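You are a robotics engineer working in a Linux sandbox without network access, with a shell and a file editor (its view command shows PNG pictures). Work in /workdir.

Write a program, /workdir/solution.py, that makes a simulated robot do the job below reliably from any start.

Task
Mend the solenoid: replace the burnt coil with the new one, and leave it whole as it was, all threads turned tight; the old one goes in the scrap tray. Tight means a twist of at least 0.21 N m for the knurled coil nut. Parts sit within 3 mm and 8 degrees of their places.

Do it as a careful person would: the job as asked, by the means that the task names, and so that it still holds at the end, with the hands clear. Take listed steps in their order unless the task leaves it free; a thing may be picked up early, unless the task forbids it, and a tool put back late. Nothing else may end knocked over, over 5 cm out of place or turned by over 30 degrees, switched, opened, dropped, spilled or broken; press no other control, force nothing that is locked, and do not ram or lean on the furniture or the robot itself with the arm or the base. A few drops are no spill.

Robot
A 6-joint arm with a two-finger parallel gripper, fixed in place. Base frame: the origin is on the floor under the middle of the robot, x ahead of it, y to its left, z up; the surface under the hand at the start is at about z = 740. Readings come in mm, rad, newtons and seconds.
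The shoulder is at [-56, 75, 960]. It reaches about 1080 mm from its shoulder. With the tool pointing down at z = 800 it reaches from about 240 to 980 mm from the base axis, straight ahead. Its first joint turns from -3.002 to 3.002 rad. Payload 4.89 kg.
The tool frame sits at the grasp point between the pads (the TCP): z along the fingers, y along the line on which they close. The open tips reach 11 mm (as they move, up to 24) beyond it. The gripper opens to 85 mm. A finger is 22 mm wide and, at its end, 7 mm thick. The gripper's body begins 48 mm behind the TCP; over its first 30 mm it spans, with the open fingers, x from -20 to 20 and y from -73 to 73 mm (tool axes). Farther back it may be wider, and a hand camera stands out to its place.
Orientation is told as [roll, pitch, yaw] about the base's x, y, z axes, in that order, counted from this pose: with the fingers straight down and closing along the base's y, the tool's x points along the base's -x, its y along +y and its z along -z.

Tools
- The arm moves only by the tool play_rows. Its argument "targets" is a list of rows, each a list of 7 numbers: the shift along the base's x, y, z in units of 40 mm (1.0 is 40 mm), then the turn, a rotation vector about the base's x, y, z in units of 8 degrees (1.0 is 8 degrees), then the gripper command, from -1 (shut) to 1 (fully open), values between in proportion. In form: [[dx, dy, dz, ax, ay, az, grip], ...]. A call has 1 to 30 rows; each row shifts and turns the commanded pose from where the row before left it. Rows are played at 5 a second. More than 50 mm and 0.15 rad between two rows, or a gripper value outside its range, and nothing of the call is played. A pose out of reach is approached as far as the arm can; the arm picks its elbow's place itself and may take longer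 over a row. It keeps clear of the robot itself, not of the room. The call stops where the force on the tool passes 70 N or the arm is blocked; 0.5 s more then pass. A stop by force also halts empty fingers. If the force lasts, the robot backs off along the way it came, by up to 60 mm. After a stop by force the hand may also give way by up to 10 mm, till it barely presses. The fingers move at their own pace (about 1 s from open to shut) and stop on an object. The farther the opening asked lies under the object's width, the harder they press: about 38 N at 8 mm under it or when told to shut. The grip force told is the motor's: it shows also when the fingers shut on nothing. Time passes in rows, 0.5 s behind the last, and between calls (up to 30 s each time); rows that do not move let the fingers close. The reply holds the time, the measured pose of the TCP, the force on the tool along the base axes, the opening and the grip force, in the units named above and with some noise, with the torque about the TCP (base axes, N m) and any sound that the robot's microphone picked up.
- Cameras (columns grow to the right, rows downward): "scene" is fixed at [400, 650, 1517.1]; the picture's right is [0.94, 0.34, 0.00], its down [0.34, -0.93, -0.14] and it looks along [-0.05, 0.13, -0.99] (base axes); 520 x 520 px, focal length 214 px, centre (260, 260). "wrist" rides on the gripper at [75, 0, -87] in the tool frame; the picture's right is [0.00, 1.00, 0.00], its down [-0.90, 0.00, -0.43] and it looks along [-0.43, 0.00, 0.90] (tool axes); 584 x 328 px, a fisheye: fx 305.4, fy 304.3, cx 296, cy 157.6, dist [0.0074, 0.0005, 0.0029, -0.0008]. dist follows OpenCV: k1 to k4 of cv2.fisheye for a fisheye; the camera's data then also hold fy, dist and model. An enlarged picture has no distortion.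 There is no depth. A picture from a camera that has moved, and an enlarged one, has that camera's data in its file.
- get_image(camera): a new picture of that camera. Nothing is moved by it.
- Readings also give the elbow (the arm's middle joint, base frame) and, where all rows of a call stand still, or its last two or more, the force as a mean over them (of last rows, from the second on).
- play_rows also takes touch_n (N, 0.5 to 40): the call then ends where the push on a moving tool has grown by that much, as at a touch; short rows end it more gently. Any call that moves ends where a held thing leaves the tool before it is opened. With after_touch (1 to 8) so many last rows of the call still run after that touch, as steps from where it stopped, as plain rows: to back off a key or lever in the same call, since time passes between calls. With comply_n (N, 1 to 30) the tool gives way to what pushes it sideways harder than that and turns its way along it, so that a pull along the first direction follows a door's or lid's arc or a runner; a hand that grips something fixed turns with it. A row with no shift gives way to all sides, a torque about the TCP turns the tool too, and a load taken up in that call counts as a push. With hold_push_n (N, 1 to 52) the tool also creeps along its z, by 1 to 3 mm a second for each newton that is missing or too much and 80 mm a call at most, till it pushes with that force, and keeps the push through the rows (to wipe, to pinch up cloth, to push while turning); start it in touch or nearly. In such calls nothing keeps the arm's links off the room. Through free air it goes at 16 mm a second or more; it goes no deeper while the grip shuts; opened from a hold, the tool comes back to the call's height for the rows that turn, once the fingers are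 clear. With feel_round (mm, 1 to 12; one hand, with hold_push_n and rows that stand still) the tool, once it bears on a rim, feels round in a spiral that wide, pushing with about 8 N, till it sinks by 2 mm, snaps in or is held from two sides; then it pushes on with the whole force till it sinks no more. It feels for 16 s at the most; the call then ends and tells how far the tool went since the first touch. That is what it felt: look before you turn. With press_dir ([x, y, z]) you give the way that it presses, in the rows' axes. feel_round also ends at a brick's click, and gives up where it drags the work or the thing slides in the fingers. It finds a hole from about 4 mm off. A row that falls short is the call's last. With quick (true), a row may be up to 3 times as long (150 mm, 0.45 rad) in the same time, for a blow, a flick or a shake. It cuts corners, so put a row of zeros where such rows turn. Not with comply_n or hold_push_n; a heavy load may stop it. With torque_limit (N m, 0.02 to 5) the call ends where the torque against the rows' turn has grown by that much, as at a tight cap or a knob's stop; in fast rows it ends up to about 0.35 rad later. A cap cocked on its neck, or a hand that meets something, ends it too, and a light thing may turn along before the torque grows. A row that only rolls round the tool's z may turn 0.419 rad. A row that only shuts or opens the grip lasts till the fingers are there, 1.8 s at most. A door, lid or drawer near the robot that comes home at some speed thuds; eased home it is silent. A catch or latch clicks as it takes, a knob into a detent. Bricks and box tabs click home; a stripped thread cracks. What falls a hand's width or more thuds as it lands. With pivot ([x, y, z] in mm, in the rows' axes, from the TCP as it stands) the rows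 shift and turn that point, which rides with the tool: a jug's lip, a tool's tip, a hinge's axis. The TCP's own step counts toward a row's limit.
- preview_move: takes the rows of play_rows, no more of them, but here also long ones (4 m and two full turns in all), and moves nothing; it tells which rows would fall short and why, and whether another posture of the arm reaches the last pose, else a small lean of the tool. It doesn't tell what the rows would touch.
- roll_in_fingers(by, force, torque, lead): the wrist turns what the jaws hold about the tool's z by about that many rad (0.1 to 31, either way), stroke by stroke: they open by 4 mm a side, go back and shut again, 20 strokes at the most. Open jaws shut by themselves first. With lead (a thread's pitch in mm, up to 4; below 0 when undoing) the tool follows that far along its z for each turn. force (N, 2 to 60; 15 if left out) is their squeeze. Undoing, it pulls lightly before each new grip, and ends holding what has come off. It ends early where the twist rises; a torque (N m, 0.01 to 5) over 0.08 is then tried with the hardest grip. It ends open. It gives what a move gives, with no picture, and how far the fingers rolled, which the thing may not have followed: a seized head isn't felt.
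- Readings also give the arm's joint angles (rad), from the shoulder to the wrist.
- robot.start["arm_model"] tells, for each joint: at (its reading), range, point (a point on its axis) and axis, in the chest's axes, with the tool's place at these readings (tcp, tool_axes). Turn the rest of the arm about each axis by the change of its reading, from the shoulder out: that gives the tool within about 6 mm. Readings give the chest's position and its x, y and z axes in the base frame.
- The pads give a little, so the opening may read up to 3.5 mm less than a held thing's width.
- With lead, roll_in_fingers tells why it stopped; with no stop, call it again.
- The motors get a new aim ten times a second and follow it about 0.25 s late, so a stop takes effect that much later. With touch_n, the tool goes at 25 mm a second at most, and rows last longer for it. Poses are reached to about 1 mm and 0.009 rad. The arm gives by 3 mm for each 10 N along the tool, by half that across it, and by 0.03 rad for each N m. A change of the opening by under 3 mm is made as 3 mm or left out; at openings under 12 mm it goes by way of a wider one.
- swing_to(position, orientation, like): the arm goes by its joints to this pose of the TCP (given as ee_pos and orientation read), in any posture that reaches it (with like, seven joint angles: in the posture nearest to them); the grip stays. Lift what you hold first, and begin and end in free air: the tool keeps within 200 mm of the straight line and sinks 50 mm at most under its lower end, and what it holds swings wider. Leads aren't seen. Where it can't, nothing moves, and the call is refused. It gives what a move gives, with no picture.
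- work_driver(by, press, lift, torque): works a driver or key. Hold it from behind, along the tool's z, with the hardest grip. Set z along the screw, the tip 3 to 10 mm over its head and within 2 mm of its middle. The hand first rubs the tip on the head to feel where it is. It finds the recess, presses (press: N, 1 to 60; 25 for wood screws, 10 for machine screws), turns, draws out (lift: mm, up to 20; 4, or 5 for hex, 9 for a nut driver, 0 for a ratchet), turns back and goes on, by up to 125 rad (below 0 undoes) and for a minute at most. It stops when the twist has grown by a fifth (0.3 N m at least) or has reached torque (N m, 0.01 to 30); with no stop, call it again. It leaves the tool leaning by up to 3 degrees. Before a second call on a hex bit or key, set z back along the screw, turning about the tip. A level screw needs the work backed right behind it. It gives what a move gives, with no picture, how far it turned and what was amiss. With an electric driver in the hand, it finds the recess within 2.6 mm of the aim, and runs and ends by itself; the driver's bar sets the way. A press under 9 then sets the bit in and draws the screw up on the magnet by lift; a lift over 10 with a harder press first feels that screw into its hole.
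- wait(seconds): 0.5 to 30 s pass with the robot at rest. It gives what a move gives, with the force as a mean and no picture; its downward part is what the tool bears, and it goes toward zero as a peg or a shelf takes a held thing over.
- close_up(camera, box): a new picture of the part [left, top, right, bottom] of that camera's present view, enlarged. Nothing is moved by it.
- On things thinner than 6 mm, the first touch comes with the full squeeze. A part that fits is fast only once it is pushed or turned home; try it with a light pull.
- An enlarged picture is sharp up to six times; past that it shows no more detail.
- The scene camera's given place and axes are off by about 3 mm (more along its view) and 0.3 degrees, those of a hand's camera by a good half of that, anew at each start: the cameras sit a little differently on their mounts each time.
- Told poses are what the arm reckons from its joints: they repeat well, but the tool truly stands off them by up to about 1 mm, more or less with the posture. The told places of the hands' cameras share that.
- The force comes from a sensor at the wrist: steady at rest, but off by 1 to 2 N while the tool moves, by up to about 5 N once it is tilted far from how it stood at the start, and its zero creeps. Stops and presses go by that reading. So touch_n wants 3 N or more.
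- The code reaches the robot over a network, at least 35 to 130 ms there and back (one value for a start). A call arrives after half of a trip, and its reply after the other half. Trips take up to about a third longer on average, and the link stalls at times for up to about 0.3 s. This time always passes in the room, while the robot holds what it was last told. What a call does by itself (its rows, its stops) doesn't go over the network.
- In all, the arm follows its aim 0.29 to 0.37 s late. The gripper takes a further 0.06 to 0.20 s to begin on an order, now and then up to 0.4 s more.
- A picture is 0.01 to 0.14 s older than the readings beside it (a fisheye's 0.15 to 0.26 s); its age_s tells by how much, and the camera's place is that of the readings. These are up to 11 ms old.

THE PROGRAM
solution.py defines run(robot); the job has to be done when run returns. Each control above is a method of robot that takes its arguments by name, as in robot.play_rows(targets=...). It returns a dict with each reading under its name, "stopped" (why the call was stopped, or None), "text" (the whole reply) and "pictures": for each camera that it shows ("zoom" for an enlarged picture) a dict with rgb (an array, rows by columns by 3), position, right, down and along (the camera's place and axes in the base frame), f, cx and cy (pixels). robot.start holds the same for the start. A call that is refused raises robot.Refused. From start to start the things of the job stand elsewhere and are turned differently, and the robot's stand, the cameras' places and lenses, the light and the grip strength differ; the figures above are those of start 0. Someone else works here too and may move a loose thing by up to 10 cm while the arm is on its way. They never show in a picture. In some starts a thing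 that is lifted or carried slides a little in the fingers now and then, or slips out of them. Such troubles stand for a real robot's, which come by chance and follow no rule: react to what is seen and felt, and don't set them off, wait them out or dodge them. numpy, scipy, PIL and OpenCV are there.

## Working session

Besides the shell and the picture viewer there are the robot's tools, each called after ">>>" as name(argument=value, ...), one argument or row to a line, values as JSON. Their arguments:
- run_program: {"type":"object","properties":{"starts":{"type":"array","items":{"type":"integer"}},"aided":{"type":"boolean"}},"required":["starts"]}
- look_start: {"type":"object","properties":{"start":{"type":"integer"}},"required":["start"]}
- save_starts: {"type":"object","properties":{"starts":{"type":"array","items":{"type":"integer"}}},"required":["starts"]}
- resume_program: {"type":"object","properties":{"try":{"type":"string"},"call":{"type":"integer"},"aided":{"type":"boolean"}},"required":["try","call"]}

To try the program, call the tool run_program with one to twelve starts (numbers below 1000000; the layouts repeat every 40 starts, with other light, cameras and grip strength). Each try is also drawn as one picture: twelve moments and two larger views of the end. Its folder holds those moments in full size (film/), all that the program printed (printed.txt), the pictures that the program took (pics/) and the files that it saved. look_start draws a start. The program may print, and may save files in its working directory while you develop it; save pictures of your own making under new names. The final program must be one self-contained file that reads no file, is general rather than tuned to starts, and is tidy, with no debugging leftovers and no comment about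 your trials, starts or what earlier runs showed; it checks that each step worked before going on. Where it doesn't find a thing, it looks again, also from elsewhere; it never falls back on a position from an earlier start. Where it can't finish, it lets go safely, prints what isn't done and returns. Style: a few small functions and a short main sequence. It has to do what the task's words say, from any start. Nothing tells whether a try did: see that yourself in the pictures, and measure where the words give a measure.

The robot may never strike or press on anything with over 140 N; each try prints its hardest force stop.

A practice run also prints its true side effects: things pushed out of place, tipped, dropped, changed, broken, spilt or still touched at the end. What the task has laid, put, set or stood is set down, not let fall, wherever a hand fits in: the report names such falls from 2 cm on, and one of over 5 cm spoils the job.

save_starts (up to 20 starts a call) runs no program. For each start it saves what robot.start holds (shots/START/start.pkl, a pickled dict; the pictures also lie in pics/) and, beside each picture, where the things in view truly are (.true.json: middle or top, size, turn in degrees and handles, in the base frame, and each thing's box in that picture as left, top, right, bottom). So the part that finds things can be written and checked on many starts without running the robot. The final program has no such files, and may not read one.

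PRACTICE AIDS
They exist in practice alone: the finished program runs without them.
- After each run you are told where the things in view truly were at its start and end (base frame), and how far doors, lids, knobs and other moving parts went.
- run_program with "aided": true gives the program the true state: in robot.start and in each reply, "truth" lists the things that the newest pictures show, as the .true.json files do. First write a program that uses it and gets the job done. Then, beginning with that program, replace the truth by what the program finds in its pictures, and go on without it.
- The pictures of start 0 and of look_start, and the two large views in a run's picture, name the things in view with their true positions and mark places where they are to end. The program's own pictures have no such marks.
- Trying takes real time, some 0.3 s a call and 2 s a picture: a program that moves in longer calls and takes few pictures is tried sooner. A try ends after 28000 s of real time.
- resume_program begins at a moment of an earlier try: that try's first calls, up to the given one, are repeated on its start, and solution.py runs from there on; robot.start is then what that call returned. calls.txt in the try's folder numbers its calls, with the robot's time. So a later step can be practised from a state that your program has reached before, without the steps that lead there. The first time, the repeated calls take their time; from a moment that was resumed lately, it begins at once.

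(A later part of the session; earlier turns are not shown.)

View /workdir/v/nuts037.png

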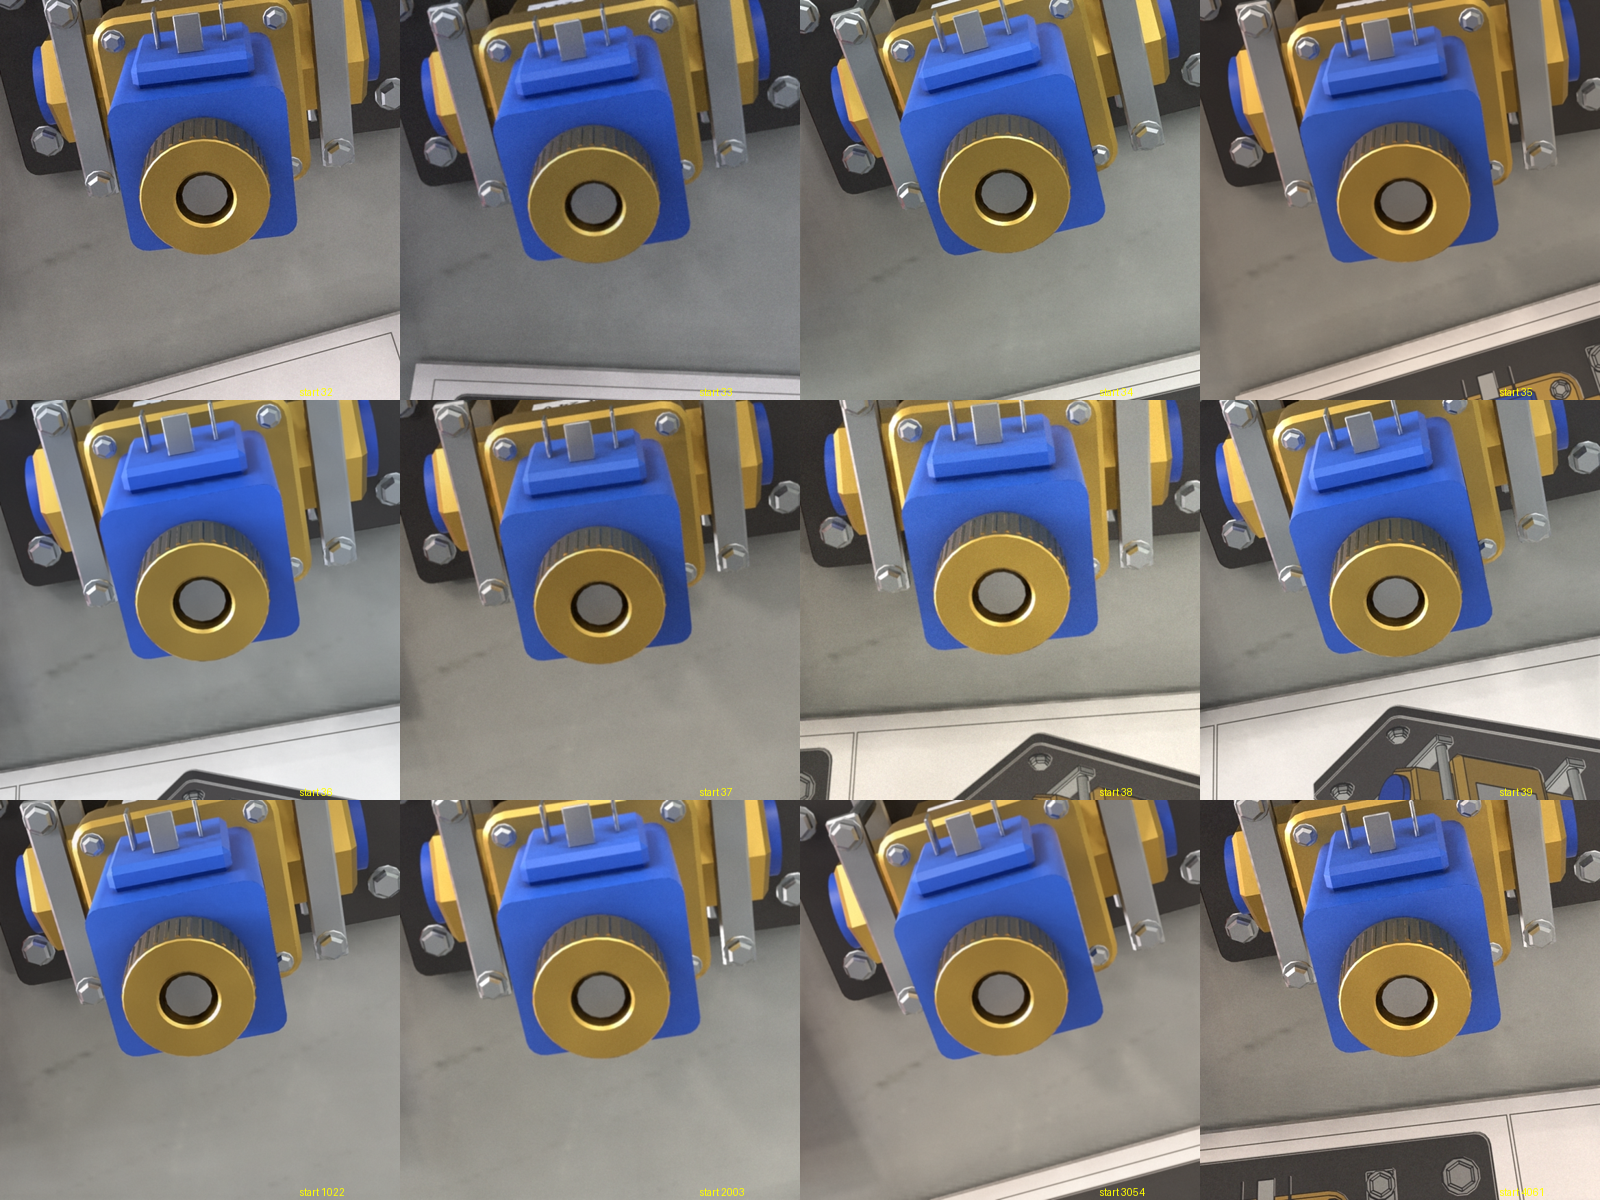

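View /workdir/runs/037_start35/film.png

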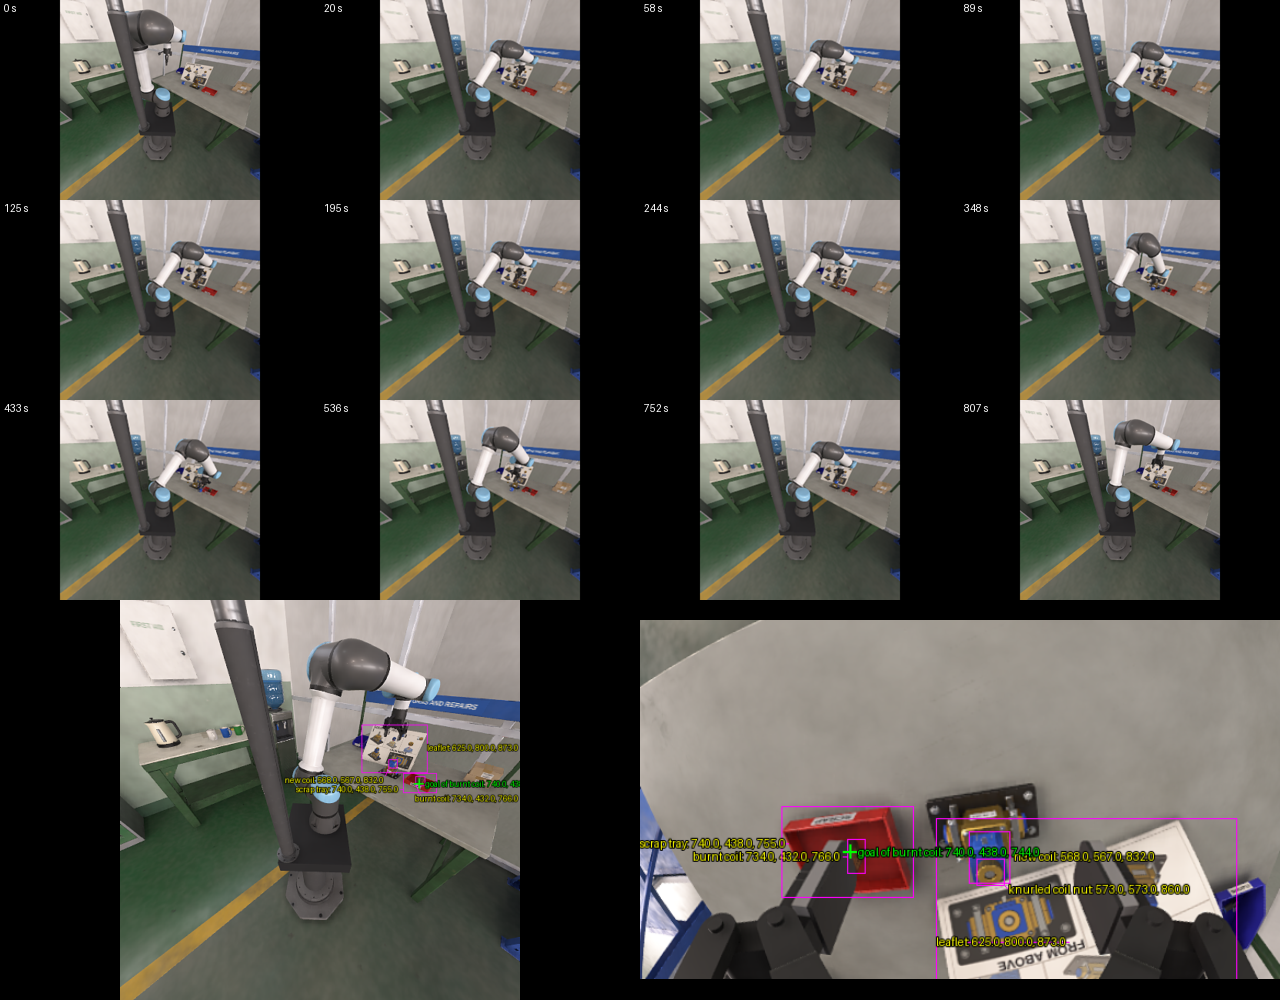

